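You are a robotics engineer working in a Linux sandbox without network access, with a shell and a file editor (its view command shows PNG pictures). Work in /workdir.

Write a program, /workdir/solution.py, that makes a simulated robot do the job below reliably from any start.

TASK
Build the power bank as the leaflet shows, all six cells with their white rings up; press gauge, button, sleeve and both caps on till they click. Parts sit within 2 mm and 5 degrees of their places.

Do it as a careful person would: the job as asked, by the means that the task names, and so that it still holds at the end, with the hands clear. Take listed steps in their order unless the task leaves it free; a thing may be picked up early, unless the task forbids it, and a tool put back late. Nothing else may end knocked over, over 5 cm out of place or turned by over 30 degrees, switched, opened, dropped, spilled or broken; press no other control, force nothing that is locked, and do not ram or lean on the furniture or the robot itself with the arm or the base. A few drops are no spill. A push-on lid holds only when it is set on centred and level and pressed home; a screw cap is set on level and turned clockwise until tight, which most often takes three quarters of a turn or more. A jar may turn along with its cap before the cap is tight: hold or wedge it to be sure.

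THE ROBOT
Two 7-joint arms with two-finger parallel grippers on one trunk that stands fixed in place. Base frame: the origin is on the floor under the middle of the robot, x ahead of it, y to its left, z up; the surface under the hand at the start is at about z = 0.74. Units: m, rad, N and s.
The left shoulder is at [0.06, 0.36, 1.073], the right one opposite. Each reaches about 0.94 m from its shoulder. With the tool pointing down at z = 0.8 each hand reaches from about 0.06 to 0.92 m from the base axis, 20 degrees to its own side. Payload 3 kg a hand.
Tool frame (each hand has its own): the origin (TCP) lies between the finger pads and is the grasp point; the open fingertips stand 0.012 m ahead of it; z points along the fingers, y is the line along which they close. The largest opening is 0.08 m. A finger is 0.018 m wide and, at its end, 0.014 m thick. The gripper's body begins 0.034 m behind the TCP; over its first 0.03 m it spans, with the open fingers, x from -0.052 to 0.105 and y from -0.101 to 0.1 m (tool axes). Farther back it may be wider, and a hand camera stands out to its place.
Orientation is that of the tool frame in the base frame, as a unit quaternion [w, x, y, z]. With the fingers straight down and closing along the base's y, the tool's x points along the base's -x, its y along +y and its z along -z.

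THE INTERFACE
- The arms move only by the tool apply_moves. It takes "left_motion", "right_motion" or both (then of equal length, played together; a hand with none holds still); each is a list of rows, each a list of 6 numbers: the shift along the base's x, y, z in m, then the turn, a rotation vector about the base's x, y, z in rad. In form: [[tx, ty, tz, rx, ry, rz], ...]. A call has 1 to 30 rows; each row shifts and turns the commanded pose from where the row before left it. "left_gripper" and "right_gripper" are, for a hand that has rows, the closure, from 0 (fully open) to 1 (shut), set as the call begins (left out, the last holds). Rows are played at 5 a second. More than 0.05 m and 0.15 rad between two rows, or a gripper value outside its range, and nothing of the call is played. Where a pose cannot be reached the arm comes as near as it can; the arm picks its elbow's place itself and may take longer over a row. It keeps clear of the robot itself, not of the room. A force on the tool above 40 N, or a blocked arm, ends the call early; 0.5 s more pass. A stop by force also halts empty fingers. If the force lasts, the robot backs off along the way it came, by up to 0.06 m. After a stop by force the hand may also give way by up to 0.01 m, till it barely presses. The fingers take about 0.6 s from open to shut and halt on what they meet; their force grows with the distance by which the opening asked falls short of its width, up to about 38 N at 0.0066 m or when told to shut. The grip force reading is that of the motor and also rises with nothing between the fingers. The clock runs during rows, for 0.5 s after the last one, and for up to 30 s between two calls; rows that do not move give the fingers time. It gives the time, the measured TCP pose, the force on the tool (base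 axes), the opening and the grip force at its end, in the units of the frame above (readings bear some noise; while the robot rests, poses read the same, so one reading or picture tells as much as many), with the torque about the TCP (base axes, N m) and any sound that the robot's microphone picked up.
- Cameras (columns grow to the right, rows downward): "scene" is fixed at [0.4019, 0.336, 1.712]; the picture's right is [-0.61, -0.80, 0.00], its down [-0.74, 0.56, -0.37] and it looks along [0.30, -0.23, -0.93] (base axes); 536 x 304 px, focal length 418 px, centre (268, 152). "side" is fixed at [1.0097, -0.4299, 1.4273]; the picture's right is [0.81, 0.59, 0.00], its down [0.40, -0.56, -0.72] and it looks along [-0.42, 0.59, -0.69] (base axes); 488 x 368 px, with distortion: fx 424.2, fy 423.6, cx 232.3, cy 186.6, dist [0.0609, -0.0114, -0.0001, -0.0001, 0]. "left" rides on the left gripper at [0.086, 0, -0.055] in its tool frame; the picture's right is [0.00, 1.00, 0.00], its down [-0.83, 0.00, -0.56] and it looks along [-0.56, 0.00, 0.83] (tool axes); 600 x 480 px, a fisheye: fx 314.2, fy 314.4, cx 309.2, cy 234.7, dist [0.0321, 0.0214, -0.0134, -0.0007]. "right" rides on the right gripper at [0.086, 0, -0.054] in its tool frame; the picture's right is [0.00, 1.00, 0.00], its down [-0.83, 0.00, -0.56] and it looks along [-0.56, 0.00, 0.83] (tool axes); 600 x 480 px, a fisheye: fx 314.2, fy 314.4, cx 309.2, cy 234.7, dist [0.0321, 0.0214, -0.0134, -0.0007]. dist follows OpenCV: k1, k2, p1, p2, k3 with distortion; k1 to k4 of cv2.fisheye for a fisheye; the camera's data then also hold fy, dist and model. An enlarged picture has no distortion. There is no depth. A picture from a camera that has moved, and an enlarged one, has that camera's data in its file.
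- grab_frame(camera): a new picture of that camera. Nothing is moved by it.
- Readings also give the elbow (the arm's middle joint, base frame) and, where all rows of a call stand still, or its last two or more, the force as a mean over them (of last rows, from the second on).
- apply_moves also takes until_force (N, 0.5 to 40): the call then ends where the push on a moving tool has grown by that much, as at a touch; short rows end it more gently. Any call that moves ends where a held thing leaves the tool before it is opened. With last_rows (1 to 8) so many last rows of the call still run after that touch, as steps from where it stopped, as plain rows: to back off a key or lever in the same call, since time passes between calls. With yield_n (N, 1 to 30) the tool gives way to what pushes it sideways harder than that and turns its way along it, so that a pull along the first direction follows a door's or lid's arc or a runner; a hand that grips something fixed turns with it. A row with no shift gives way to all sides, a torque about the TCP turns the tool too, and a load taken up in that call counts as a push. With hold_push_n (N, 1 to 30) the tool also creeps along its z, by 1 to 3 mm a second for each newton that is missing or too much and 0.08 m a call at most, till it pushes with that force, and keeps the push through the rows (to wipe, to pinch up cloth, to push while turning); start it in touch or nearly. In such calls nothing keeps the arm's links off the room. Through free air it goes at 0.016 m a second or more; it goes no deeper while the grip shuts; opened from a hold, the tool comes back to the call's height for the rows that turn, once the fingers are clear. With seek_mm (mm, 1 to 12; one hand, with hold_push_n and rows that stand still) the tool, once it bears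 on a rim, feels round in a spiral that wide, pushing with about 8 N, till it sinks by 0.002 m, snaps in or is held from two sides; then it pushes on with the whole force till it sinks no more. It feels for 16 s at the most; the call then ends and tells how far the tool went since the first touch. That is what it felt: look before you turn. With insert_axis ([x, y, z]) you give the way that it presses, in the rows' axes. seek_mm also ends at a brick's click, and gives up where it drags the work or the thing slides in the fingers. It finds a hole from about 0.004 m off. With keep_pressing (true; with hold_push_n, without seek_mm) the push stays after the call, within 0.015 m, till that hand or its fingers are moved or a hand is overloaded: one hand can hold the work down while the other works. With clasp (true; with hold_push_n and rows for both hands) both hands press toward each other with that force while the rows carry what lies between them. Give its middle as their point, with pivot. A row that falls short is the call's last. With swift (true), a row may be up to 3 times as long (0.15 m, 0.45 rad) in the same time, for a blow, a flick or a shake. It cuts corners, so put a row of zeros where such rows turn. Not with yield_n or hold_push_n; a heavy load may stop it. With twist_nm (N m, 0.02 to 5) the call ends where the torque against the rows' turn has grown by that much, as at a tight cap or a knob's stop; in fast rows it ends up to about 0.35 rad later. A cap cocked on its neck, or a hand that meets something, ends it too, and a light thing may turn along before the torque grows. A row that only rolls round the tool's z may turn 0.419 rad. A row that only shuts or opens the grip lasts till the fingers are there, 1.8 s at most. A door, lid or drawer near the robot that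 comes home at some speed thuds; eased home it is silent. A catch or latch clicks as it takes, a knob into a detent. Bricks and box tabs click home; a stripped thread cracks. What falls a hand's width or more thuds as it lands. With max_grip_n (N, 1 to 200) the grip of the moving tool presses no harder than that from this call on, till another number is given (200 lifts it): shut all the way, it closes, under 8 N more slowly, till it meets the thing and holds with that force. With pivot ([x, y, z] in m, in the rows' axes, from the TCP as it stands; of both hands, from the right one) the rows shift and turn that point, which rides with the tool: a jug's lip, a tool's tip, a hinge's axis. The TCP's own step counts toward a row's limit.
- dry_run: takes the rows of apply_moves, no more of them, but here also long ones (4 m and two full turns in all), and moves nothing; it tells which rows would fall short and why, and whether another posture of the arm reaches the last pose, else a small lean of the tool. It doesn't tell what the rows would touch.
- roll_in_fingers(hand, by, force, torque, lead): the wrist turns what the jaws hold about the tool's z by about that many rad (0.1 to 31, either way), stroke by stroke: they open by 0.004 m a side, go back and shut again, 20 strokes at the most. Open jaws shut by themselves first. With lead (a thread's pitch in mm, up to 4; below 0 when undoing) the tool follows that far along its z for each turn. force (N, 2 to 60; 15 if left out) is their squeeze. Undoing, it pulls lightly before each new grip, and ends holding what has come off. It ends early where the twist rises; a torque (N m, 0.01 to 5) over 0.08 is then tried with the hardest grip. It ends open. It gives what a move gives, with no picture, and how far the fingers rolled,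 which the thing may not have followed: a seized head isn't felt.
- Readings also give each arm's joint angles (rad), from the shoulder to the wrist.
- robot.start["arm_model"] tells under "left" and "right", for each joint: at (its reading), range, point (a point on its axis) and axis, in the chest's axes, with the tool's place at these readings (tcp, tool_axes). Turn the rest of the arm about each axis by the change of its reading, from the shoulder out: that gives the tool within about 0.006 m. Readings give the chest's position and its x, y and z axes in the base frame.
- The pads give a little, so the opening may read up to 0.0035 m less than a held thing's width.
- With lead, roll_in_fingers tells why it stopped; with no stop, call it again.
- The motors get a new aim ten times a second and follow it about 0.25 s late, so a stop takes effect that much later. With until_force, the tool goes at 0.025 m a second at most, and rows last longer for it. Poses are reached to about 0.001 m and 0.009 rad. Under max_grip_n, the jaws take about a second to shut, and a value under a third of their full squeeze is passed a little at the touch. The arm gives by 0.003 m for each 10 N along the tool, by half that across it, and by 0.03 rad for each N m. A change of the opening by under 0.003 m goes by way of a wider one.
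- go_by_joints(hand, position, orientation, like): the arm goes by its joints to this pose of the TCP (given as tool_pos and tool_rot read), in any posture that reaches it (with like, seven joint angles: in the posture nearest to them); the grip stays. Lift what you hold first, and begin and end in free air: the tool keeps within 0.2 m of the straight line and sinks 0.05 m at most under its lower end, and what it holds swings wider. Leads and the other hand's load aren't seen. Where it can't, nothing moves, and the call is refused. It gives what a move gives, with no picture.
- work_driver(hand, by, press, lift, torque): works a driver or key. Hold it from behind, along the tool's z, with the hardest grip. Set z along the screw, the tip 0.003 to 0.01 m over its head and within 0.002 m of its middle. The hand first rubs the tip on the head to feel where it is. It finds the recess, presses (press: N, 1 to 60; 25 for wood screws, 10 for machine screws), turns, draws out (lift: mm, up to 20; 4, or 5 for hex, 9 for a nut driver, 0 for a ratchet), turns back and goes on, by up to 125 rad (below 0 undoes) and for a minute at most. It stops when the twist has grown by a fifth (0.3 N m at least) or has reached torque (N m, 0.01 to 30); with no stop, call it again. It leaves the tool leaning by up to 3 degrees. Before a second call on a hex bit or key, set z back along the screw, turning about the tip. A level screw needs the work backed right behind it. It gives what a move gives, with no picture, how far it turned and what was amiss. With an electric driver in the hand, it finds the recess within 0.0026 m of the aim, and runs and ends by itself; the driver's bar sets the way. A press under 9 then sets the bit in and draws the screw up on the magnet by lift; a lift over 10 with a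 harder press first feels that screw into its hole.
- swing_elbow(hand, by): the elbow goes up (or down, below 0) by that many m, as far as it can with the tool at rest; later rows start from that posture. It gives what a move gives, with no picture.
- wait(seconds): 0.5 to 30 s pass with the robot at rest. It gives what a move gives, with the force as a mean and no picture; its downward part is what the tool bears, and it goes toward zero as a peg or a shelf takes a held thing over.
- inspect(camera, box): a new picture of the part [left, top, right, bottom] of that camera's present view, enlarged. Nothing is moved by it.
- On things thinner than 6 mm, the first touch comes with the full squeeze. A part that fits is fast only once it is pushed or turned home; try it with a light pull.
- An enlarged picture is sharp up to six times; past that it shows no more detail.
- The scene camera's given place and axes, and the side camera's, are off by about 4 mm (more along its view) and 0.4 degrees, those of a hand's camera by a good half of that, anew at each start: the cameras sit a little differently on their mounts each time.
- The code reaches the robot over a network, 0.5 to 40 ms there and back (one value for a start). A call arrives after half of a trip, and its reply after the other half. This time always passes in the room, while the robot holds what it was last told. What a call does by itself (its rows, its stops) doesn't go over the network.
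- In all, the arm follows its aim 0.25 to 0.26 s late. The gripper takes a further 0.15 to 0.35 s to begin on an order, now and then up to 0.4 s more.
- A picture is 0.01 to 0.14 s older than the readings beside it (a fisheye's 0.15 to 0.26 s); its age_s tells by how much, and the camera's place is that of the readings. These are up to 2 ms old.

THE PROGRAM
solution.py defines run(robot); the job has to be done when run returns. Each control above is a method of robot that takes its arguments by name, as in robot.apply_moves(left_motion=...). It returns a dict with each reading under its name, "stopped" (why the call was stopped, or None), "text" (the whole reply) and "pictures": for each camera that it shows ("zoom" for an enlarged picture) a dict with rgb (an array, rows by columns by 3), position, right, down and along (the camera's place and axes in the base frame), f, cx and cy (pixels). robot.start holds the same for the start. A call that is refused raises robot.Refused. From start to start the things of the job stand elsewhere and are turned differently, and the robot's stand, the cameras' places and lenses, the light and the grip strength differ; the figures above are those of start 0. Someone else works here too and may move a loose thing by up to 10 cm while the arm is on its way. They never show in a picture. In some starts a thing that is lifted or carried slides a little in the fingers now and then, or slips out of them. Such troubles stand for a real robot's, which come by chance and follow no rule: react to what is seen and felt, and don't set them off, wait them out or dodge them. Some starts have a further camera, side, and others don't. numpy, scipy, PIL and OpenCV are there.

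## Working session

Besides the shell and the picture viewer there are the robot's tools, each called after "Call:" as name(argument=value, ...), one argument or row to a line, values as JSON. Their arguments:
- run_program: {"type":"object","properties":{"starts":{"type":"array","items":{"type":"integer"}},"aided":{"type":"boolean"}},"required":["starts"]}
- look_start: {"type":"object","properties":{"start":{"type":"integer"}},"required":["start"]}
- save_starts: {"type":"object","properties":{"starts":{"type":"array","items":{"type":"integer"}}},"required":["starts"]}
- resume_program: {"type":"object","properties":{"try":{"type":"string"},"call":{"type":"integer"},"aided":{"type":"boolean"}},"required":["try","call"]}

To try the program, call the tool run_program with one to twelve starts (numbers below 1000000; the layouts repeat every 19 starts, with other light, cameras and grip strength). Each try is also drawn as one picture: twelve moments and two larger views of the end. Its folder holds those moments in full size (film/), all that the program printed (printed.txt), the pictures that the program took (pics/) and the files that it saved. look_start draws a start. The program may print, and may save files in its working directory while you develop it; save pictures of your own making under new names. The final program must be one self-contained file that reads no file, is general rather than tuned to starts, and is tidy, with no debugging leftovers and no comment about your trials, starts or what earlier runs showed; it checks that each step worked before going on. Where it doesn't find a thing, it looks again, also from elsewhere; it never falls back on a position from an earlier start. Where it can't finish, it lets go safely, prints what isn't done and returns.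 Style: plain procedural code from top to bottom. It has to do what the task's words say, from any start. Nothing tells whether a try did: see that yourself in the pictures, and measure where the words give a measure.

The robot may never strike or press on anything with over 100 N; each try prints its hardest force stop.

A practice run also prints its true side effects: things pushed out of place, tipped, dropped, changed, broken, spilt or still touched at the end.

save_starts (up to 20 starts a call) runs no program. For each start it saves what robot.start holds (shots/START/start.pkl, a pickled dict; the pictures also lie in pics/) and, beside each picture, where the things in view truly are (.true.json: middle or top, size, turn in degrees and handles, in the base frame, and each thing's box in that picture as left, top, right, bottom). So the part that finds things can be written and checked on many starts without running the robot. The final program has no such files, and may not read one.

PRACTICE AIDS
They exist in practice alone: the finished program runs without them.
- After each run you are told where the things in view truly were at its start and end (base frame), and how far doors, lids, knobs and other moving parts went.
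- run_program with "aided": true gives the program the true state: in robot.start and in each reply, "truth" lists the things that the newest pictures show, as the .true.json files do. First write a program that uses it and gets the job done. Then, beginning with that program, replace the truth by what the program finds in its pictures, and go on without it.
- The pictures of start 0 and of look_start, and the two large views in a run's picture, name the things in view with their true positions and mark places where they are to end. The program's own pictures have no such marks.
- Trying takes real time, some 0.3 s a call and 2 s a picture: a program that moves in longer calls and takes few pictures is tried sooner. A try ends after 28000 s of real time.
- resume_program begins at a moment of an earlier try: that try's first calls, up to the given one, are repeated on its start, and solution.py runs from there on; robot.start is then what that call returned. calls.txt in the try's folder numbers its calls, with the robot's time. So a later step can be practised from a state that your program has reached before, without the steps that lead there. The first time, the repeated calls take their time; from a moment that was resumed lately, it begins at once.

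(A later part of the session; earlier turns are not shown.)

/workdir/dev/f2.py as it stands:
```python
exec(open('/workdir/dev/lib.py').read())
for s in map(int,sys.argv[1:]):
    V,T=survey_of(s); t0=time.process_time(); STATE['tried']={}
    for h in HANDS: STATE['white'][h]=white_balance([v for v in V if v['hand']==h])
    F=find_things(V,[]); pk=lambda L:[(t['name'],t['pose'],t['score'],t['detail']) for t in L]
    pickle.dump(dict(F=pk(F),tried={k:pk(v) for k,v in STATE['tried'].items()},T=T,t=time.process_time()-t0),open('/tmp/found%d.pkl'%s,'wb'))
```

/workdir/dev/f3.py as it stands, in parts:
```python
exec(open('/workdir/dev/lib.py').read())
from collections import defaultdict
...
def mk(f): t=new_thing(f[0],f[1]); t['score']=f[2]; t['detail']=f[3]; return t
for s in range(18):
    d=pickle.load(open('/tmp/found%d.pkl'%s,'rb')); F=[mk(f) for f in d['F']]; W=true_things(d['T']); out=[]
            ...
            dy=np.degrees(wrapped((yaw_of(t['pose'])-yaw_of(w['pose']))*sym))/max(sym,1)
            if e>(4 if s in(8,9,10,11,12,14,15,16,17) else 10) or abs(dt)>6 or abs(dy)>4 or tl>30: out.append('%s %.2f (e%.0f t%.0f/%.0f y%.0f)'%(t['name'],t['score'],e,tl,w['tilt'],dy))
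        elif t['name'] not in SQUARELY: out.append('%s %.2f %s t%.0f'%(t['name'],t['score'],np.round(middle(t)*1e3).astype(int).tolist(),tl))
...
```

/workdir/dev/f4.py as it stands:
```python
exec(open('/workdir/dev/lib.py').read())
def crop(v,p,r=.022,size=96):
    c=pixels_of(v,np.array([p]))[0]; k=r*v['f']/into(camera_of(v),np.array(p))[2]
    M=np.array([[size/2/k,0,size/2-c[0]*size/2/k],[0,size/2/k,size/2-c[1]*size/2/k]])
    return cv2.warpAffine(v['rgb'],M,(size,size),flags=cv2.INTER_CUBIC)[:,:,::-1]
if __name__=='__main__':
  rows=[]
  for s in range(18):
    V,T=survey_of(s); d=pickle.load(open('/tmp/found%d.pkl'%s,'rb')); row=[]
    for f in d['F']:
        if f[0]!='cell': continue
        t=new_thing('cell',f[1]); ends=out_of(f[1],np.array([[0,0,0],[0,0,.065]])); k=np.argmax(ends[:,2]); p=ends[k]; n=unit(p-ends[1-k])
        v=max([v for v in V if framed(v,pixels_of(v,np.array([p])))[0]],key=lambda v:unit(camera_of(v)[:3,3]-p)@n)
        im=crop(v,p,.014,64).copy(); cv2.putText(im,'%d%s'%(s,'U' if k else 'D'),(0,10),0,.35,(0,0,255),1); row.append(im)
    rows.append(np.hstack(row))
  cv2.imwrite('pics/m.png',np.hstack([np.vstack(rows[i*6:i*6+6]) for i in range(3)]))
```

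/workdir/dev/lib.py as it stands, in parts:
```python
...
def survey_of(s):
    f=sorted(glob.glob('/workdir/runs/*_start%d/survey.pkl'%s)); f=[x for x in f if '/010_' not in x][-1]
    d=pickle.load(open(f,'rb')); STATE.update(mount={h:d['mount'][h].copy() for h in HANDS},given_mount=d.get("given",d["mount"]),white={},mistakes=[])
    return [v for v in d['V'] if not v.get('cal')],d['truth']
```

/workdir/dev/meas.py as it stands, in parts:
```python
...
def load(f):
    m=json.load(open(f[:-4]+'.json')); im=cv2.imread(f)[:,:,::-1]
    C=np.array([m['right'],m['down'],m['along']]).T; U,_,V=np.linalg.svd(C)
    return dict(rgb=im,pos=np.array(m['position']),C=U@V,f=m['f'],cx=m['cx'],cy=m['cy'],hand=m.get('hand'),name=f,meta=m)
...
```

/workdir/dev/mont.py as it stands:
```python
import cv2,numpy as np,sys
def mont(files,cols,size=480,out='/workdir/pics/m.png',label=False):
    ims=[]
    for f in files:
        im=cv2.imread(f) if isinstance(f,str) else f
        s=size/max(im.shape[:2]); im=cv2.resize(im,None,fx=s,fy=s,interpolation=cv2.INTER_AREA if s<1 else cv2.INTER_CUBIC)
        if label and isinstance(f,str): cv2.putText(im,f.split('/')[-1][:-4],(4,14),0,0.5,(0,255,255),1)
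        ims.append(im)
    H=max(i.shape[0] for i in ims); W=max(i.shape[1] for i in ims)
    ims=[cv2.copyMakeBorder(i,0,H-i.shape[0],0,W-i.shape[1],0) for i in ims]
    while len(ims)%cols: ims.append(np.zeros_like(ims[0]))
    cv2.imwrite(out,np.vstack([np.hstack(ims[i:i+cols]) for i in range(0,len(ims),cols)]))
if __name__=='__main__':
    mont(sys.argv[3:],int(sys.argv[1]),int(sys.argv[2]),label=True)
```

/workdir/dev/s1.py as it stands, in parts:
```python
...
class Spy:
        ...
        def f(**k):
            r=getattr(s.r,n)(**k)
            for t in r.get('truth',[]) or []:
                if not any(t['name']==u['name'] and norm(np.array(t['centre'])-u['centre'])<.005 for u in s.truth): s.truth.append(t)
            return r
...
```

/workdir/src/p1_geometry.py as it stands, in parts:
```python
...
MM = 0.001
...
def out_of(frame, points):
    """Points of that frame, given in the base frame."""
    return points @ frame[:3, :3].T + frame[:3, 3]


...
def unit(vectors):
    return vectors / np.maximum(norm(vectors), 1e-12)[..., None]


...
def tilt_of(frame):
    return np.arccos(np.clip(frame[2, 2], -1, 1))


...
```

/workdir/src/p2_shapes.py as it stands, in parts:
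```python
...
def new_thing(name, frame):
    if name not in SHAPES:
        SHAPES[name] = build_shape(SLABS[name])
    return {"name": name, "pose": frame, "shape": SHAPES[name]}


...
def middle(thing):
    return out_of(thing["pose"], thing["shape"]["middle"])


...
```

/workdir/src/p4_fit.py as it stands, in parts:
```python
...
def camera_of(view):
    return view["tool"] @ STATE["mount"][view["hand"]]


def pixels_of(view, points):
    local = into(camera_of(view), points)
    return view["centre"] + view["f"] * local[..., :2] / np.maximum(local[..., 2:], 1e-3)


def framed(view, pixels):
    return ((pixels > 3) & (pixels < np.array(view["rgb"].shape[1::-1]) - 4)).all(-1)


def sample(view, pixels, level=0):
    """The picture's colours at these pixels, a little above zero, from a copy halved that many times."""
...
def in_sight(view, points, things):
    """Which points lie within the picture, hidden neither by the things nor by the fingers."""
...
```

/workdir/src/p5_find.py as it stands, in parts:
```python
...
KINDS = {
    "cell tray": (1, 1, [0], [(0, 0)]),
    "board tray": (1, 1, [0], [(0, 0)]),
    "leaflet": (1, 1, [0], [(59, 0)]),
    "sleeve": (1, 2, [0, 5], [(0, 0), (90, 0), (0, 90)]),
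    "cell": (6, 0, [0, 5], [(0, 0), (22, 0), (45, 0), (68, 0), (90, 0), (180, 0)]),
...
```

Call:
run_program(
  starts=[19,20,21,22,23,24,25,26,32,37],
  aided=true,
)

```text
start 19: the program ran to its end; ended at 48 s after 46 calls; force stops 0; side effects: none; picture: runs/018_start19/film.png
truly, at the start (base frame, m): case foot middle [0.766, 0.156, 0.745], turned -105.0 degrees; green contact board middle [0.785, 0.255, 0.755], turned -90.0 degrees; grey cell spacer middle [0.662, 0.203, 0.75], turned 123.0 degrees; red cell spacer middle [0.839, 0.408, 0.753], turned -96.0 degrees; round cell middle [0.836, 0.164, 0.772], turned 121.0 degrees; round cell middle [0.804, 0.336, 0.777], turned 125.0 degrees; round cell middle [0.867, 0.334, 0.769], turned 69.0 degrees; round cell middle [0.678, 0.477, 0.772], turned -52.0 degrees; round cell middle [0.618, 0.431, 0.777], turned 89.0 degrees; round cell middle [0.636, 0.134, 0.772], turned -62.0 degrees; yellow contact board middle [0.625, 0.052, 0.755], turned -90.0 degrees; blue power board middle [0.587, -0.125, 0.751], turned 158.0 degrees; charge gauge middle [0.742, -0.187, 0.745], turned -71.0 degrees; orange button middle [0.687, -0.184, 0.745], turned 44.0 degrees; case sleeve middle [0.816, 0.068, 0.784], turned 4.0 degrees; top cap middle [0.832, -0.111, 0.748], turned 77.0 degrees
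truly, at the end (base frame, m): case foot middle [0.766, 0.156, 0.745], turned -105.0 degrees; green contact board middle [0.785, 0.255, 0.755], turned -90.0 degrees; grey cell spacer middle [0.662, 0.203, 0.75], turned 123.0 degrees; red cell spacer middle [0.839, 0.408, 0.753], turned -96.0 degrees; round cell middle [0.836, 0.164, 0.772], turned 121.0 degrees; round cell middle [0.804, 0.336, 0.777], turned 125.0 degrees; round cell middle [0.867, 0.334, 0.769], turned 69.0 degrees; round cell middle [0.678, 0.477, 0.772], turned -52.0 degrees; round cell middle [0.618, 0.431, 0.777], turned 89.0 degrees; round cell middle [0.636, 0.134, 0.772], turned -62.0 degrees; yellow contact board middle [0.625, 0.052, 0.755], turned -90.0 degrees; blue power board middle [0.587, -0.125, 0.751], turned 158.0 degrees; charge gauge middle [0.742, -0.187, 0.745], turned -71.0 degrees; orange button middle [0.687, -0.184, 0.745], turned 44.0 degrees; case sleeve middle [0.816, 0.068, 0.784], turned 4.0 degrees; top cap middle [0.832, -0.111, 0.748], turned 77.0 degrees

start 20: the program ran to its end; ended at 45 s after 44 calls; force stops 0; side effects: none; picture: runs/018_start20/film.png
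truly, at the start (base frame, m): case foot middle [0.61, 0.195, 0.745], turned 64.0 degrees; green contact board middle [0.785, 0.305, 0.755], turned -90.0 degrees; grey cell spacer middle [0.613, 0.535, 0.746], turned -130.0 degrees; red cell spacer middle [0.856, 0.51, 0.751], turned 104.0 degrees; round cell middle [0.554, 0.126, 0.772], turned -89.0 degrees; round cell middle [0.773, 0.231, 0.772], turned -156.0 degrees; round cell middle [0.715, 0.303, 0.777], turned 80.0 degrees; round cell middle [0.77, 0.55, 0.772], turned -80.0 degrees; round cell middle [0.934, 0.455, 0.772], turned 98.0 degrees; round cell middle [0.651, 0.29, 0.777], turned 54.0 degrees; yellow contact board middle [0.635, 0.095, 0.755], turned -90.0 degrees; blue power board middle [0.705, 0.225, 0.746], turned 111.0 degrees; charge gauge middle [0.687, -0.086, 0.75], turned 73.0 degrees; orange button middle [0.718, 0.114, 0.75], turned 162.0 degrees; case sleeve middle [0.914, -0.076, 0.78], turned 103.0 degrees; top cap middle [0.799, 0.127, 0.749], turned -18.0 degrees
truly, at the end (base frame, m): case foot middle [0.61, 0.195, 0.745], turned 64.0 degrees; green contact board middle [0.785, 0.305, 0.755], turned -90.0 degrees; grey cell spacer middle [0.613, 0.535, 0.746], turned -130.0 degrees; red cell spacer middle [0.856, 0.51, 0.751], turned 104.0 degrees; round cell middle [0.554, 0.126, 0.772], turned -89.0 degrees; round cell middle [0.773, 0.231, 0.772], turned -156.0 degrees; round cell middle [0.715, 0.303, 0.777], turned 80.0 degrees; round cell middle [0.77, 0.55, 0.772], turned -80.0 degrees; round cell middle [0.934, 0.455, 0.772], turned 98.0 degrees; round cell middle [0.651, 0.29, 0.777], turned 54.0 degrees; yellow contact board middle [0.635, 0.095, 0.755],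 turned -90.0 degrees; blue power board middle [0.705, 0.225, 0.746], turned 111.0 degrees; charge gauge middle [0.687, -0.086, 0.75], turned 73.0 degrees; orange button middle [0.718, 0.114, 0.75], turned 162.0 degrees; case sleeve middle [0.914, -0.076, 0.78], turned 103.0 degrees; top cap middle [0.799, 0.127, 0.749], turned -18.0 degrees

start 21: the program ran to its end; ended at 45 s after 44 calls; force stops 0; side effects: none; picture: runs/018_start21/film.png
truly, at the start (base frame, m): case foot middle [0.779, 0.15, 0.745], turned -85.0 degrees; green contact board middle [0.785, 0.255, 0.755], turned -90.0 degrees; grey cell spacer middle [0.785, 0.332, 0.751], turned -90.0 degrees; red cell spacer middle [0.771, 0.42, 0.753], turned -137.0 degrees; round cell middle [0.693, 0.125, 0.772], turned -117.0 degrees; round cell middle [0.616, 0.478, 0.772], turned 15.0 degrees; round cell middle [0.87, 0.287, 0.77], turned -89.0 degrees; round cell middle [0.583, 0.226, 0.777], turned -101.0 degrees; round cell middle [0.795, 0.492, 0.772], turned 33.0 degrees; round cell middle [0.655, 0.334, 0.777], turned -95.0 degrees; yellow contact board middle [0.635, 0.045, 0.755], turned -90.0 degrees; blue power board middle [0.717, 0.229, 0.751], turned -1.0 degrees; charge gauge middle [0.838, -0.106, 0.75], turned 170.0 degrees; orange button middle [0.566, -0.016, 0.745], turned 91.0 degrees; case sleeve middle [0.734, -0.015, 0.785], turned -32.0 degrees; top cap middle [0.704, -0.201, 0.744], turned -78.0 degrees
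truly, at the end (base frame, m): case foot middle [0.779, 0.15, 0.745], turned -85.0 degrees; green contact board middle [0.785, 0.255, 0.755], turned -90.0 degrees; grey cell spacer middle [0.785, 0.332, 0.751], turned -90.0 degrees; red cell spacer middle [0.771, 0.42, 0.753], turned -137.0 degrees; round cell middle [0.693, 0.125, 0.772], turned -117.0 degrees; round cell middle [0.616, 0.478, 0.772], turned 15.0 degrees; round cell middle [0.87, 0.287, 0.77], turned -89.0 degrees; round cell middle [0.583, 0.226, 0.777], turned -101.0 degrees; round cell middle [0.795, 0.492, 0.772], turned 33.0 degrees; round cell middle [0.655, 0.334, 0.777], turned -95.0 degrees; yellow contact board middle [0.635, 0.045, 0.755], turned -90.0 degrees; blue power board middle [0.717, 0.229, 0.751], turned -1.0 degrees; charge gauge middle [0.838, -0.106, 0.75], turned 170.0 degrees; orange button middle [0.566, -0.016, 0.745], turned 91.0 degrees; case sleeve middle [0.734, -0.015, 0.785], turned -32.0 degrees; top cap middle [0.704, -0.201, 0.744], turned -78.0 degrees

start 22: the program ran to its end; ended at 47 s after 46 calls; force stops 0; side effects: none; picture: runs/018_start22/film.png
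truly, at the start (base frame, m): case foot middle [0.797, 0.149, 0.745], turned -100.0 degrees; green contact board middle [0.785, 0.255, 0.755], turned -90.0 degrees; grey cell spacer middle [0.762, 0.465, 0.749], turned -174.0 degrees; red cell spacer middle [0.585, 0.481, 0.751], turned -146.0 degrees; round cell middle [0.684, 0.154, 0.772], turned -135.0 degrees; round cell middle [0.557, 0.239, 0.772], turned 45.0 degrees; round cell middle [0.883, 0.452, 0.772], turned -125.0 degrees; round cell middle [0.606, 0.198, 0.772], turned -43.0 degrees; round cell middle [0.553, 0.34, 0.772], turned -92.0 degrees; round cell middle [0.707, 0.495, 0.772], turned -25.0 degrees; yellow contact board middle [0.635, 0.045, 0.755], turned -90.0 degrees; blue power board middle [0.788, -0.124, 0.76], turned 125.0 degrees; charge gauge middle [0.724, -0.155, 0.748], turned 47.0 degrees; orange button middle [0.55, -0.044, 0.745], turned 123.0 degrees; case sleeve middle [0.612, 0.128, 0.78], turned 176.0 degrees; top cap middle [0.62, -0.111, 0.749], turned 125.0 degrees
truly, at the end (base frame, m): case foot middle [0.797, 0.149, 0.745], turned -100.0 degrees; green contact board middle [0.785, 0.255, 0.755], turned -90.0 degrees; grey cell spacer middle [0.762, 0.465, 0.749], turned -174.0 degrees; red cell spacer middle [0.585, 0.481, 0.751], turned -146.0 degrees; round cell middle [0.684, 0.154, 0.772], turned -135.0 degrees; round cell middle [0.557, 0.239, 0.772], turned 45.0 degrees; round cell middle [0.883, 0.452, 0.772], turned -125.0 degrees; round cell middle [0.606, 0.198, 0.772], turned -43.0 degrees; round cell middle [0.553, 0.34, 0.772], turned -92.0 degrees; round cell middle [0.707, 0.495, 0.772], turned -25.0 degrees; yellow contact board middle [0.635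, 0.045, 0.755], turned -90.0 degrees; blue power board middle [0.788, -0.124, 0.76], turned 125.0 degrees; charge gauge middle [0.724, -0.155, 0.748], turned 47.0 degrees; orange button middle [0.55, -0.044, 0.745], turned 123.0 degrees; case sleeve middle [0.612, 0.128, 0.78], turned 176.0 degrees; top cap middle [0.62, -0.111, 0.749], turned 125.0 degrees

start 23: the program ran to its end; ended at 45 s after 44 calls; force stops 0; side effects: none; picture: runs/018_start23/film.png
truly, at the start (base frame, m): case foot middle [0.809, 0.166, 0.745], turned -89.0 degrees; green contact board middle [0.785, 0.255, 0.755], turned -90.0 degrees; grey cell spacer middle [0.786, 0.513, 0.746], turned 72.0 degrees; red cell spacer middle [0.709, 0.428, 0.753], turned -120.0 degrees; round cell middle [0.583, 0.507, 0.772], turned 124.0 degrees; round cell middle [0.648, 0.151, 0.772], turned 68.0 degrees; round cell middle [0.723, 0.307, 0.777], turned -12.0 degrees; round cell middle [0.587, 0.291, 0.777], turned -167.0 degrees; round cell middle [0.819, 0.41, 0.777], turned -74.0 degrees; round cell middle [0.934, 0.398, 0.772], turned -137.0 degrees; yellow contact board middle [0.651, 0.067, 0.755], turned -92.0 degrees; blue power board middle [0.632, -0.116, 0.76], turned 11.0 degrees; charge gauge middle [0.78, 0.016, 0.75], turned -111.0 degrees; orange button middle [0.83, -0.087, 0.75], turned -22.0 degrees; case sleeve middle [0.716, -0.194, 0.78], turned 180.0 degrees; top cap middle [0.595, -0.107, 0.747], turned -133.0 degrees
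truly, at the end (base frame, m): case foot middle [0.809, 0.166, 0.745], turned -89.0 degrees; green contact board middle [0.785, 0.255, 0.755], turned -90.0 degrees; grey cell spacer middle [0.786, 0.513, 0.746], turned 72.0 degrees; red cell spacer middle [0.709, 0.428, 0.753], turned -120.0 degrees; round cell middle [0.583, 0.507, 0.772], turned 124.0 degrees; round cell middle [0.648, 0.151, 0.772], turned 68.0 degrees; round cell middle [0.723, 0.307, 0.777], turned -12.0 degrees; round cell middle [0.587, 0.291, 0.777], turned -167.0 degrees; round cell middle [0.819, 0.41, 0.777], turned -74.0 degrees; round cell middle [0.934, 0.398, 0.772], turned -137.0 degrees; yellow contact board middle [0.651, 0.067, 0.755], turned -92.0 degrees; blue power board middle [0.632, -0.116, 0.76], turned 11.0 degrees; charge gauge middle [0.78, 0.016, 0.75], turned -111.0 degrees; orange button middle [0.83, -0.087, 0.75], turned -22.0 degrees; case sleeve middle [0.716, -0.194, 0.78], turned 180.0 degrees; top cap middle [0.595, -0.107, 0.747], turned -133.0 degrees

start 24: the program ran to its end; ended at 46 s after 46 calls; force stops 0; side effects: none; picture: runs/018_start24/film.png
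truly, at the start (base frame, m): case foot middle [0.684, 0.165, 0.745], turned -75.0 degrees; green contact board middle [0.785, 0.255, 0.755], turned -90.0 degrees; grey cell spacer middle [0.754, 0.349, 0.751], turned 39.0 degrees; red cell spacer middle [0.845, 0.41, 0.752], turned 0.0 degrees; round cell middle [0.808, 0.116, 0.772], turned 37.0 degrees; round cell middle [0.64, 0.265, 0.777], turned 51.0 degrees; round cell middle [0.606, 0.164, 0.772], turned -166.0 degrees; round cell middle [0.72, 0.25, 0.777], turned -23.0 degrees; round cell middle [0.794, 0.175, 0.772], turned -61.0 degrees; round cell middle [0.73, 0.473, 0.772], turned -17.0 degrees; yellow contact board middle [0.636, 0.045, 0.755], turned -90.0 degrees; blue power board middle [0.582, 0.068, 0.756], turned -130.0 degrees; charge gauge middle [0.692, 0.105, 0.745], turned 166.0 degrees; orange button middle [0.596, -0.2, 0.745], turned 11.0 degrees; case sleeve middle [0.787, -0.176, 0.783], turned 86.0 degrees; top cap middle [0.765, -0.035, 0.749], turned -123.0 degrees
truly, at the end (base frame, m): case foot middle [0.684, 0.165, 0.745], turned -75.0 degrees; green contact board middle [0.785, 0.255, 0.755], turned -90.0 degrees; grey cell spacer middle [0.754, 0.349, 0.751], turned 39.0 degrees; red cell spacer middle [0.845, 0.41, 0.752], turned 0.0 degrees; round cell middle [0.808, 0.116, 0.772], turned 37.0 degrees; round cell middle [0.64, 0.265, 0.777], turned 51.0 degrees; round cell middle [0.606, 0.164, 0.772], turned -166.0 degrees; round cell middle [0.72, 0.25, 0.777], turned -23.0 degrees; round cell middle [0.794, 0.175, 0.772], turned -61.0 degrees; round cell middle [0.73, 0.473, 0.772], turned -17.0 degrees; yellow contact board middle [0.636, 0.045, 0.755], turned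 -90.0 degrees; blue power board middle [0.582, 0.068, 0.756], turned -130.0 degrees; charge gauge middle [0.692, 0.105, 0.745], turned 166.0 degrees; orange button middle [0.596, -0.2, 0.745], turned 11.0 degrees; case sleeve middle [0.787, -0.176, 0.783], turned 86.0 degrees; top cap middle [0.765, -0.035, 0.749], turned -123.0 degrees

start 25: the program ran to its end; ended at 46 s after 45 calls; force stops 0; side effects: none; picture: runs/018_start25/film.png
truly, at the start (base frame, m): case foot middle [0.758, 0.145, 0.745], turned -113.0 degrees; green contact board middle [0.785, 0.255, 0.755], turned -90.0 degrees; grey cell spacer middle [0.785, 0.332, 0.751], turned -90.0 degrees; red cell spacer middle [0.807, 0.436, 0.753], turned 77.0 degrees; round cell middle [0.553, 0.367, 0.772], turned -81.0 degrees; round cell middle [0.683, 0.503, 0.772], turned -15.0 degrees; round cell middle [0.615, 0.168, 0.772], turned -178.0 degrees; round cell middle [0.683, 0.119, 0.772], turned -121.0 degrees; round cell middle [0.715, 0.485, 0.749], turned 174.0 degrees; round cell middle [0.723, 0.345, 0.777], turned 140.0 degrees; yellow contact board middle [0.635, 0.045, 0.755], turned -90.0 degrees; blue power board middle [0.635, 0.033, 0.761], turned 18.0 degrees; charge gauge middle [0.856, -0.005, 0.746], turned 66.0 degrees; orange button middle [0.571, -0.076, 0.745], turned -115.0 degrees; case sleeve middle [0.862, -0.16, 0.783], turned 76.0 degrees; top cap middle [0.759, -0.04, 0.749], turned -141.0 degrees
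truly, at the end (base frame, m): case foot middle [0.758, 0.145, 0.745], turned -113.0 degrees; green contact board middle [0.785, 0.255, 0.755], turned -90.0 degrees; grey cell spacer middle [0.785, 0.332, 0.751], turned -90.0 degrees; red cell spacer middle [0.807, 0.436, 0.753], turned 77.0 degrees; round cell middle [0.553, 0.367, 0.772], turned -81.0 degrees; round cell middle [0.683, 0.503, 0.772], turned -15.0 degrees; round cell middle [0.615, 0.168, 0.772], turned -178.0 degrees; round cell middle [0.683, 0.119, 0.772], turned -121.0 degrees; round cell middle [0.715, 0.485, 0.749], turned 174.0 degrees; round cell middle [0.723, 0.345, 0.777], turned 140.0 degrees; yellow contact board middle [0.635, 0.045, 0.755], turned -90.0 degrees; blue power board middle [0.635, 0.033, 0.761], turned 18.0 degrees; charge gauge middle [0.856, -0.005, 0.746], turned 66.0 degrees; orange button middle [0.571, -0.076, 0.745], turned -115.0 degrees; case sleeve middle [0.862, -0.16, 0.783], turned 76.0 degrees; top cap middle [0.759, -0.04, 0.749], turned -141.0 degrees

start 26: the program ran to its end; ended at 52 s after 50 calls; force stops 0; side effects: none; picture: runs/018_start26/film.png
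truly, at the start (base frame, m): case foot middle [0.747, 0.168, 0.745], turned -99.0 degrees; green contact board middle [0.785, 0.255, 0.755], turned -90.0 degrees; grey cell spacer middle [0.756, 0.336, 0.751], turned -145.0 degrees; red cell spacer middle [0.734, 0.504, 0.748], turned 91.0 degrees; round cell middle [0.786, 0.432, 0.777], turned 75.0 degrees; round cell middle [0.724, 0.234, 0.777], turned -10.0 degrees; round cell middle [0.602, 0.475, 0.772], turned -120.0 degrees; round cell middle [0.605, 0.22, 0.777], turned 34.0 degrees; round cell middle [0.873, 0.398, 0.772], turned 15.0 degrees; round cell middle [0.665, 0.218, 0.777], turned 21.0 degrees; yellow contact board middle [0.635, 0.045, 0.755], turned -90.0 degrees; blue power board middle [0.628, 0.118, 0.756], turned -47.0 degrees; charge gauge middle [0.552, 0.1, 0.745], turned -119.0 degrees; case sleeve middle [0.712, -0.183, 0.783], turned 20.0 degrees; top cap middle [0.644, 0.113, 0.747], turned 161.0 degrees; dust cap middle [0.816, 0.123, 0.749], turned 51.0 degrees
truly, at the end (base frame, m): case foot middle [0.747, 0.168, 0.745], turned -99.0 degrees; green contact board middle [0.785, 0.255, 0.755], turned -90.0 degrees; grey cell spacer middle [0.756, 0.336, 0.751], turned -145.0 degrees; red cell spacer middle [0.734, 0.504, 0.748], turned 91.0 degrees; round cell middle [0.786, 0.432, 0.777], turned 75.0 degrees; round cell middle [0.724, 0.234, 0.777], turned -10.0 degrees; round cell middle [0.602, 0.475, 0.772], turned -120.0 degrees; round cell middle [0.605, 0.22, 0.777], turned 34.0 degrees; round cell middle [0.873, 0.398, 0.772], turned 15.0 degrees; round cell middle [0.665, 0.218, 0.777], turned 21.0 degrees; yellow contact board middle [0.635, 0.045, 0.755],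 turned -90.0 degrees; blue power board middle [0.628, 0.118, 0.756], turned -47.0 degrees; charge gauge middle [0.552, 0.1, 0.745], turned -119.0 degrees; case sleeve middle [0.712, -0.183, 0.783], turned 20.0 degrees; top cap middle [0.644, 0.113, 0.747], turned 161.0 degrees; dust cap middle [0.816, 0.123, 0.749], turned 51.0 degrees

start 32: the program ran to its end; ended at 44 s after 44 calls; force stops 0; side effects: none; picture: runs/018_start32/film.png
truly, at the start (base frame, m): case foot middle [0.784, 0.164, 0.745], turned 78.0 degrees; green contact board middle [0.785, 0.255, 0.755], turned -90.0 degrees; grey cell spacer middle [0.628, 0.146, 0.746], turned 157.0 degrees; red cell spacer middle [0.626, 0.493, 0.748], turned -58.0 degrees; round cell middle [0.562, 0.227, 0.772], turned -21.0 degrees; round cell middle [0.701, 0.44, 0.777], turned 11.0 degrees; round cell middle [0.696, 0.132, 0.772], turned -12.0 degrees; round cell middle [0.867, 0.282, 0.769], turned -12.0 degrees; round cell middle [0.834, 0.351, 0.777], turned 10.0 degrees; round cell middle [0.778, 0.307, 0.777], turned -116.0 degrees; yellow contact board middle [0.635, 0.045, 0.755], turned -90.0 degrees; blue power board middle [0.679, -0.076, 0.756], turned 179.0 degrees; charge gauge middle [0.569, -0.138, 0.748], turned 179.0 degrees; orange button middle [0.564, 0.043, 0.745], turned 133.0 degrees; case sleeve middle [0.829, 0.011, 0.785], turned -176.0 degrees; top cap middle [0.727, 0.062, 0.749], turned -180.0 degrees
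truly, at the end (base frame, m): case foot middle [0.784, 0.164, 0.745], turned 78.0 degrees; green contact board middle [0.785, 0.255, 0.755], turned -90.0 degrees; grey cell spacer middle [0.628, 0.146, 0.746], turned 157.0 degrees; red cell spacer middle [0.626, 0.493, 0.748], turned -58.0 degrees; round cell middle [0.562, 0.227, 0.772], turned -21.0 degrees; round cell middle [0.701, 0.44, 0.777], turned 11.0 degrees; round cell middle [0.696, 0.132, 0.772], turned -12.0 degrees; round cell middle [0.867, 0.282, 0.769], turned -12.0 degrees; round cell middle [0.834, 0.351, 0.777], turned 10.0 degrees; round cell middle [0.778, 0.307, 0.777], turned -116.0 degrees; yellow contact board middle [0.635, 0.045, 0.755], turned -90.0 degrees; blue power board middle [0.679, -0.076, 0.756], turned 179.0 degrees; charge gauge middle [0.569, -0.138, 0.748], turned 179.0 degrees; orange button middle [0.564, 0.043, 0.745], turned 133.0 degrees; case sleeve middle [0.829, 0.011, 0.785], turned -176.0 degrees; top cap middle [0.727, 0.062, 0.749], turned -180.0 degrees

start 37: the program ran to its end; ended at 45 s after 44 calls; force stops 0; side effects: none; picture: runs/018_start37/film.png
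truly, at the start (base frame, m): case foot middle [0.773, 0.153, 0.745], turned -111.0 degrees; green contact board middle [0.785, 0.255, 0.755], turned -90.0 degrees; grey cell spacer middle [0.743, 0.33, 0.751], turned -24.0 degrees; red cell spacer middle [0.826, 0.44, 0.753], turned -108.0 degrees; round cell middle [0.562, 0.258, 0.772], turned 128.0 degrees; round cell middle [0.62, 0.133, 0.772], turned -61.0 degrees; round cell middle [0.716, 0.483, 0.772], turned -161.0 degrees; round cell middle [0.635, 0.222, 0.777], turned -122.0 degrees; round cell middle [0.643, 0.263, 0.777], turned -5.0 degrees; round cell middle [0.703, 0.43, 0.777], turned 36.0 degrees; yellow contact board middle [0.647, 0.039, 0.755], turned -93.0 degrees; blue power board middle [0.624, -0.093, 0.751], turned 136.0 degrees; charge gauge middle [0.555, 0.016, 0.745], turned -175.0 degrees; orange button middle [0.686, 0.138, 0.745], turned -93.0 degrees; case sleeve middle [0.75, -0.162, 0.785], turned -179.0 degrees; top cap middle [0.736, 0.002, 0.749], turned -129.0 degrees
truly, at the end (base frame, m): case foot middle [0.773, 0.153, 0.745], turned -111.0 degrees; green contact board middle [0.785, 0.255, 0.755], turned -90.0 degrees; grey cell spacer middle [0.743, 0.33, 0.751], turned -24.0 degrees; red cell spacer middle [0.826, 0.44, 0.753], turned -108.0 degrees; round cell middle [0.562, 0.258, 0.772], turned 128.0 degrees; round cell middle [0.62, 0.133, 0.772], turned -61.0 degrees; round cell middle [0.716, 0.483, 0.772], turned -161.0 degrees; round cell middle [0.635, 0.222, 0.777], turned -122.0 degrees; round cell middle [0.643, 0.263, 0.777], turned -5.0 degrees; round cell middle [0.703, 0.43, 0.777], turned 36.0 degrees; yellow contact board middle [0.647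, 0.039, 0.755], turned -93.0 degrees; blue power board middle [0.624, -0.093, 0.751], turned 136.0 degrees; charge gauge middle [0.555, 0.016, 0.745], turned -175.0 degrees; orange button middle [0.686, 0.138, 0.745], turned -93.0 degrees; case sleeve middle [0.75, -0.162, 0.785], turned -179.0 degrees; top cap middle [0.736, 0.002, 0.749], turned -129.0 degrees
```

```bash
cd /workdir && python3 - <<'E'
p='dev/lib.py'; s=open(p).read()
s=s.replace("""    f=sorted(glob.glob('/workdir/runs/*_start%d/survey.pkl'%s)); f=[x for x in f if '/010_' not in x][-1]""","""    f=(glob.glob('/workdir/runs/018_start%d/survey.pkl'%(s+19))+glob.glob('/workdir/runs/016_start%d/survey.pkl'%s))[0]""")
open(p,'w').write(s)
E
sed -i "s/for s in range(18)/for s in range(19)/; s/if e>(4 if s in(8,9,10,11,12,14,15,16,17) else 10) or abs(dt)>6/if e>4 or abs(dt)>3/" dev/f3.py
(python3 dev/f2.py 0 1 2 3 4 5 6 7 8 18 &  python3 dev/f2.py 9 10 11 12 13 14 15 16 17; wait); python3 dev/f3.py
```

```text
0 41s 20 cell 0.60 (e1 t46/45 y0); dust cap 0.25 [761, 6, 754] t0
1 37s 20 cell 1.03 (e4 t0/0 y0); button 1.01 (e3 t6/0 y0); dust cap 0.39 [569, -132, 749] t0
2 40s 20 cell 0.80 (e1 t41/40 y0); button 0.63 (e5 t6/0 y0); gauge 0.47 (e4 t6/0 y0); dust cap 0.55 [613, 137, 749] t0
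3 37s 20 gauge 0.56 (e1 t24/13 y2); dust cap 0.68 [847, 70, 751] t1
4 42s 19 dust cap 0.46 [727, 155, 749] t0
5 36s 20 dust cap 0.19 [634, -216, 749] t0
6 45s 20 cell 0.93 (e1 t90/90 y0); gauge 0.58 (e2 t90/90 y0); dust cap 0.58 [639, -178, 749] t0
7 36s 19 
8 35s 20 gauge 0.48 (e2 t8/0 y2); dust cap 0.65 [710, 142, 749] t0
9 38s 20 dust cap 0.54 [620, 124, 750] t2
10 35s 20 dust cap 0.39 [712, 133, 754] t0
11 38s 20 dust cap 0.37 [637, -83, 754] t0
12 42s 20 button 0.81 (e4 t4/0 y0); dust cap 0.32 [714, 83, 756] t1
13 35s 20 cell 0.72 (e1 t135/45 y0); dust cap 0.31 [596, -105, 754] t0
14 45s 20 cell 0.64 (e2 t180/0 y0); cell 0.55 (e1 t180/0 y0); cell 0.50 (e1 t180/0 y0); button 0.17 (e431 t0/0 y0); gauge 0.54 (e1 t16/13 y-1)
15 48s 20 cell 0.81 (e6 t0/0 y0); cell 0.77 (e1 t90/90 y0); dust cap 0.38 [719, -105, 754] t0
16 40s 20 cell 0.63 (e1 t90/90 y0); button 0.85 (e3 t4/0 y0); dust cap 0.69 [807, 100, 751] t1
17 35s 20 dust cap 0.47 [681, -78, 749] t0
18 39s 20 dust cap 0.29 [577, 64, 752] t14
cell tray [0.21 0.27 0.29 0.35 0.39] med 0.46 false [0.29 0.21 0.21 0.2 ]
board tray [0.24 0.26 0.26 0.28 0.29] med 0.34 false [0.08 0.07 0.07 0.07]
leaflet [0.19 0.25 0.25 0.29 0.3 ] med 0.38 false [0.17 0.16 0.13 0.12]
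sleeve [0.7  0.71 0.74 0.81 0.82] med 0.87 false []
cell [0.5  0.55 0.6  0.62 0.62] med 0.91 false [0.21 0.19 0.19 0.18]
red [0.62 0.69 0.69 0.72 0.8 ] med 0.92 false []
blue [0.48 0.52 0.53 0.64 0.64] med 0.72 false [0.16 0.11 0.11 0.1 ]
yellow [0.53 0.85 0.89 0.89 1.04] med 1.21 false [0.07 0.05]
green [0.51 0.61 0.65 0.71 0.76] med 0.91 false [0.14 0.12]
button [0.17 0.63 0.69 0.74 0.79] med 0.95 false [0.16 0.15 0.14 0.13]
grey [0.34 0.41 0.43 0.45 0.45] med 0.53 false [0.3  0.3  0.3  0.29]
foot [0.42 0.49 0.49 0.5  0.52] med 0.56 false [0.23 0.22 0.22 0.2 ]
top cap [0.37 0.38 0.39 0.41 0.43] med 0.51 false []
gauge [0.34 0.47 0.48 0.48 0.5 ] med 0.58 false [0.35 0.34 0.32 0.29]
dust cap [0.19 0.25 0.28 0.29 0.31] med 0.39 false [0.19 0.18 0.17 0.16]
```

```bash
cd /workdir && cat > dev/f5.py <<'E'
exec(open('/workdir/dev/f4.py').read().split("if __name__")[0])
rows=[]
def row(s,p,r,n=6,size=84):
    V,T=survey_of(s); p=np.array(p)
    L=[crop(v,p,r,size) for v in V if framed(v,pixels_of(v,np.array([p])))[0]][:n]
    L=[(255*(im/255.)**.9).astype(np.uint8) for im in L]
    im=np.hstack(L+[np.zeros((size,size,3),np.uint8)]*(n-len(L))); cv2.putText(im,str(s),(0,12),0,.45,(0,0,255),1); rows.append(im)
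for s in range(19):
    d=pickle.load(open('/tmp/found%d.pkl'%s,'rb')); f=[f for f in d['F'] if f[0]=='dust cap'][0]
    row(s,middle(new_thing(f[0],f[1])),.022,4)
    if s in (4,7): print(s,set(KINDS)-{f[0] for f in d['F']},[(np.round(f[1][:3,3]*1e3),np.round(f[3],2)) for f in d['tried']['top cap']],[(f[0],np.round(f[1][:3,3]*1e3)) for f in d['F'] if f[0] in('grey','foot')])
rows+=[rows[0]*0]*2
cv2.imwrite('pics/m.png',np.hstack([np.vstack(rows[i*7:i*7+7]) for i in range(3)]))
def ends(t,V):
    out=[]
    a=np.arange(16)*np.pi/8; C=np.c_[np.cos(a),np.sin(a),0*a]
    for z,way in((0,-1),(.0649,1)):
        L=[]
        for v in V:
            P=out_of(t['pose'],np.vstack([C*5.4*MM,C*1.8*MM])+[0,0,z])
            if unit(camera_of(v)[:3,3]-P[0])@t['pose'][:3,2]*way>.35 and in_sight(v,P+t['pose'][:3,2]*way*MM,F).all():
                c=np.log(sample(v,pixels_of(v,P))[:,1]); L.append(round(float(np.median(c[:16])-np.median(c[16:])),2))
        out.append(L)
    return out
for s in (0,2,6,13,14,15,16,9):
    V,T=survey_of(s); d=pickle.load(open('/tmp/found%d.pkl'%s,'rb')); F=[new_thing(f[0],f[1]) for f in d['F']]
    print(s,[ends(t,V) for t in F if t['name']=='cell' and (s in(14,9) or tilt_of(t['pose'])>.3)])
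E
python3 dev/f5.py
```

```text
4 {'top cap'} [] [('grey', array([787., 513., 740.])), ('foot', array([810., 166., 740.]))]
7 {'top cap'} [] [('grey', array([757., 336., 743.])), ('foot', array([748., 169., 740.]))]
0 [[[], []]]
2 [[[], []]]
6 [[[0.51], [-0.01, -0.04]]]
13 [[[], []]]
14 [[[], [-0.1, 0.81, 0.62]], [[], [0.48, 0.47, 0.57, 0.45]], [[0.38, 0.43, 0.52], []], [[], [0.16, 0.53, 0.5, 0.49]], [[0.37, 0.37, 0.44, 0.41, 0.49, 0.49], []], [[0.35, 0.43, 0.56, 0.38], []]]
15 [[[0.37, 0.03], [0.01, 0.04]]]
16 [[[0.0, -0.04], []]]
9 [[[], [0.22, 0.5, 0.48, 0.5, 0.51]], [[], [-0.04, 0.67, 0.6]], [[], [-0.1, 0.53, 0.37]], [[], [0.57, 0.49, 0.59, 0.54]], [[], [0.01, 0.69, 0.69, 0.59, -0.01]], [[], [-0.06, 0.69, 0.45]]]
```

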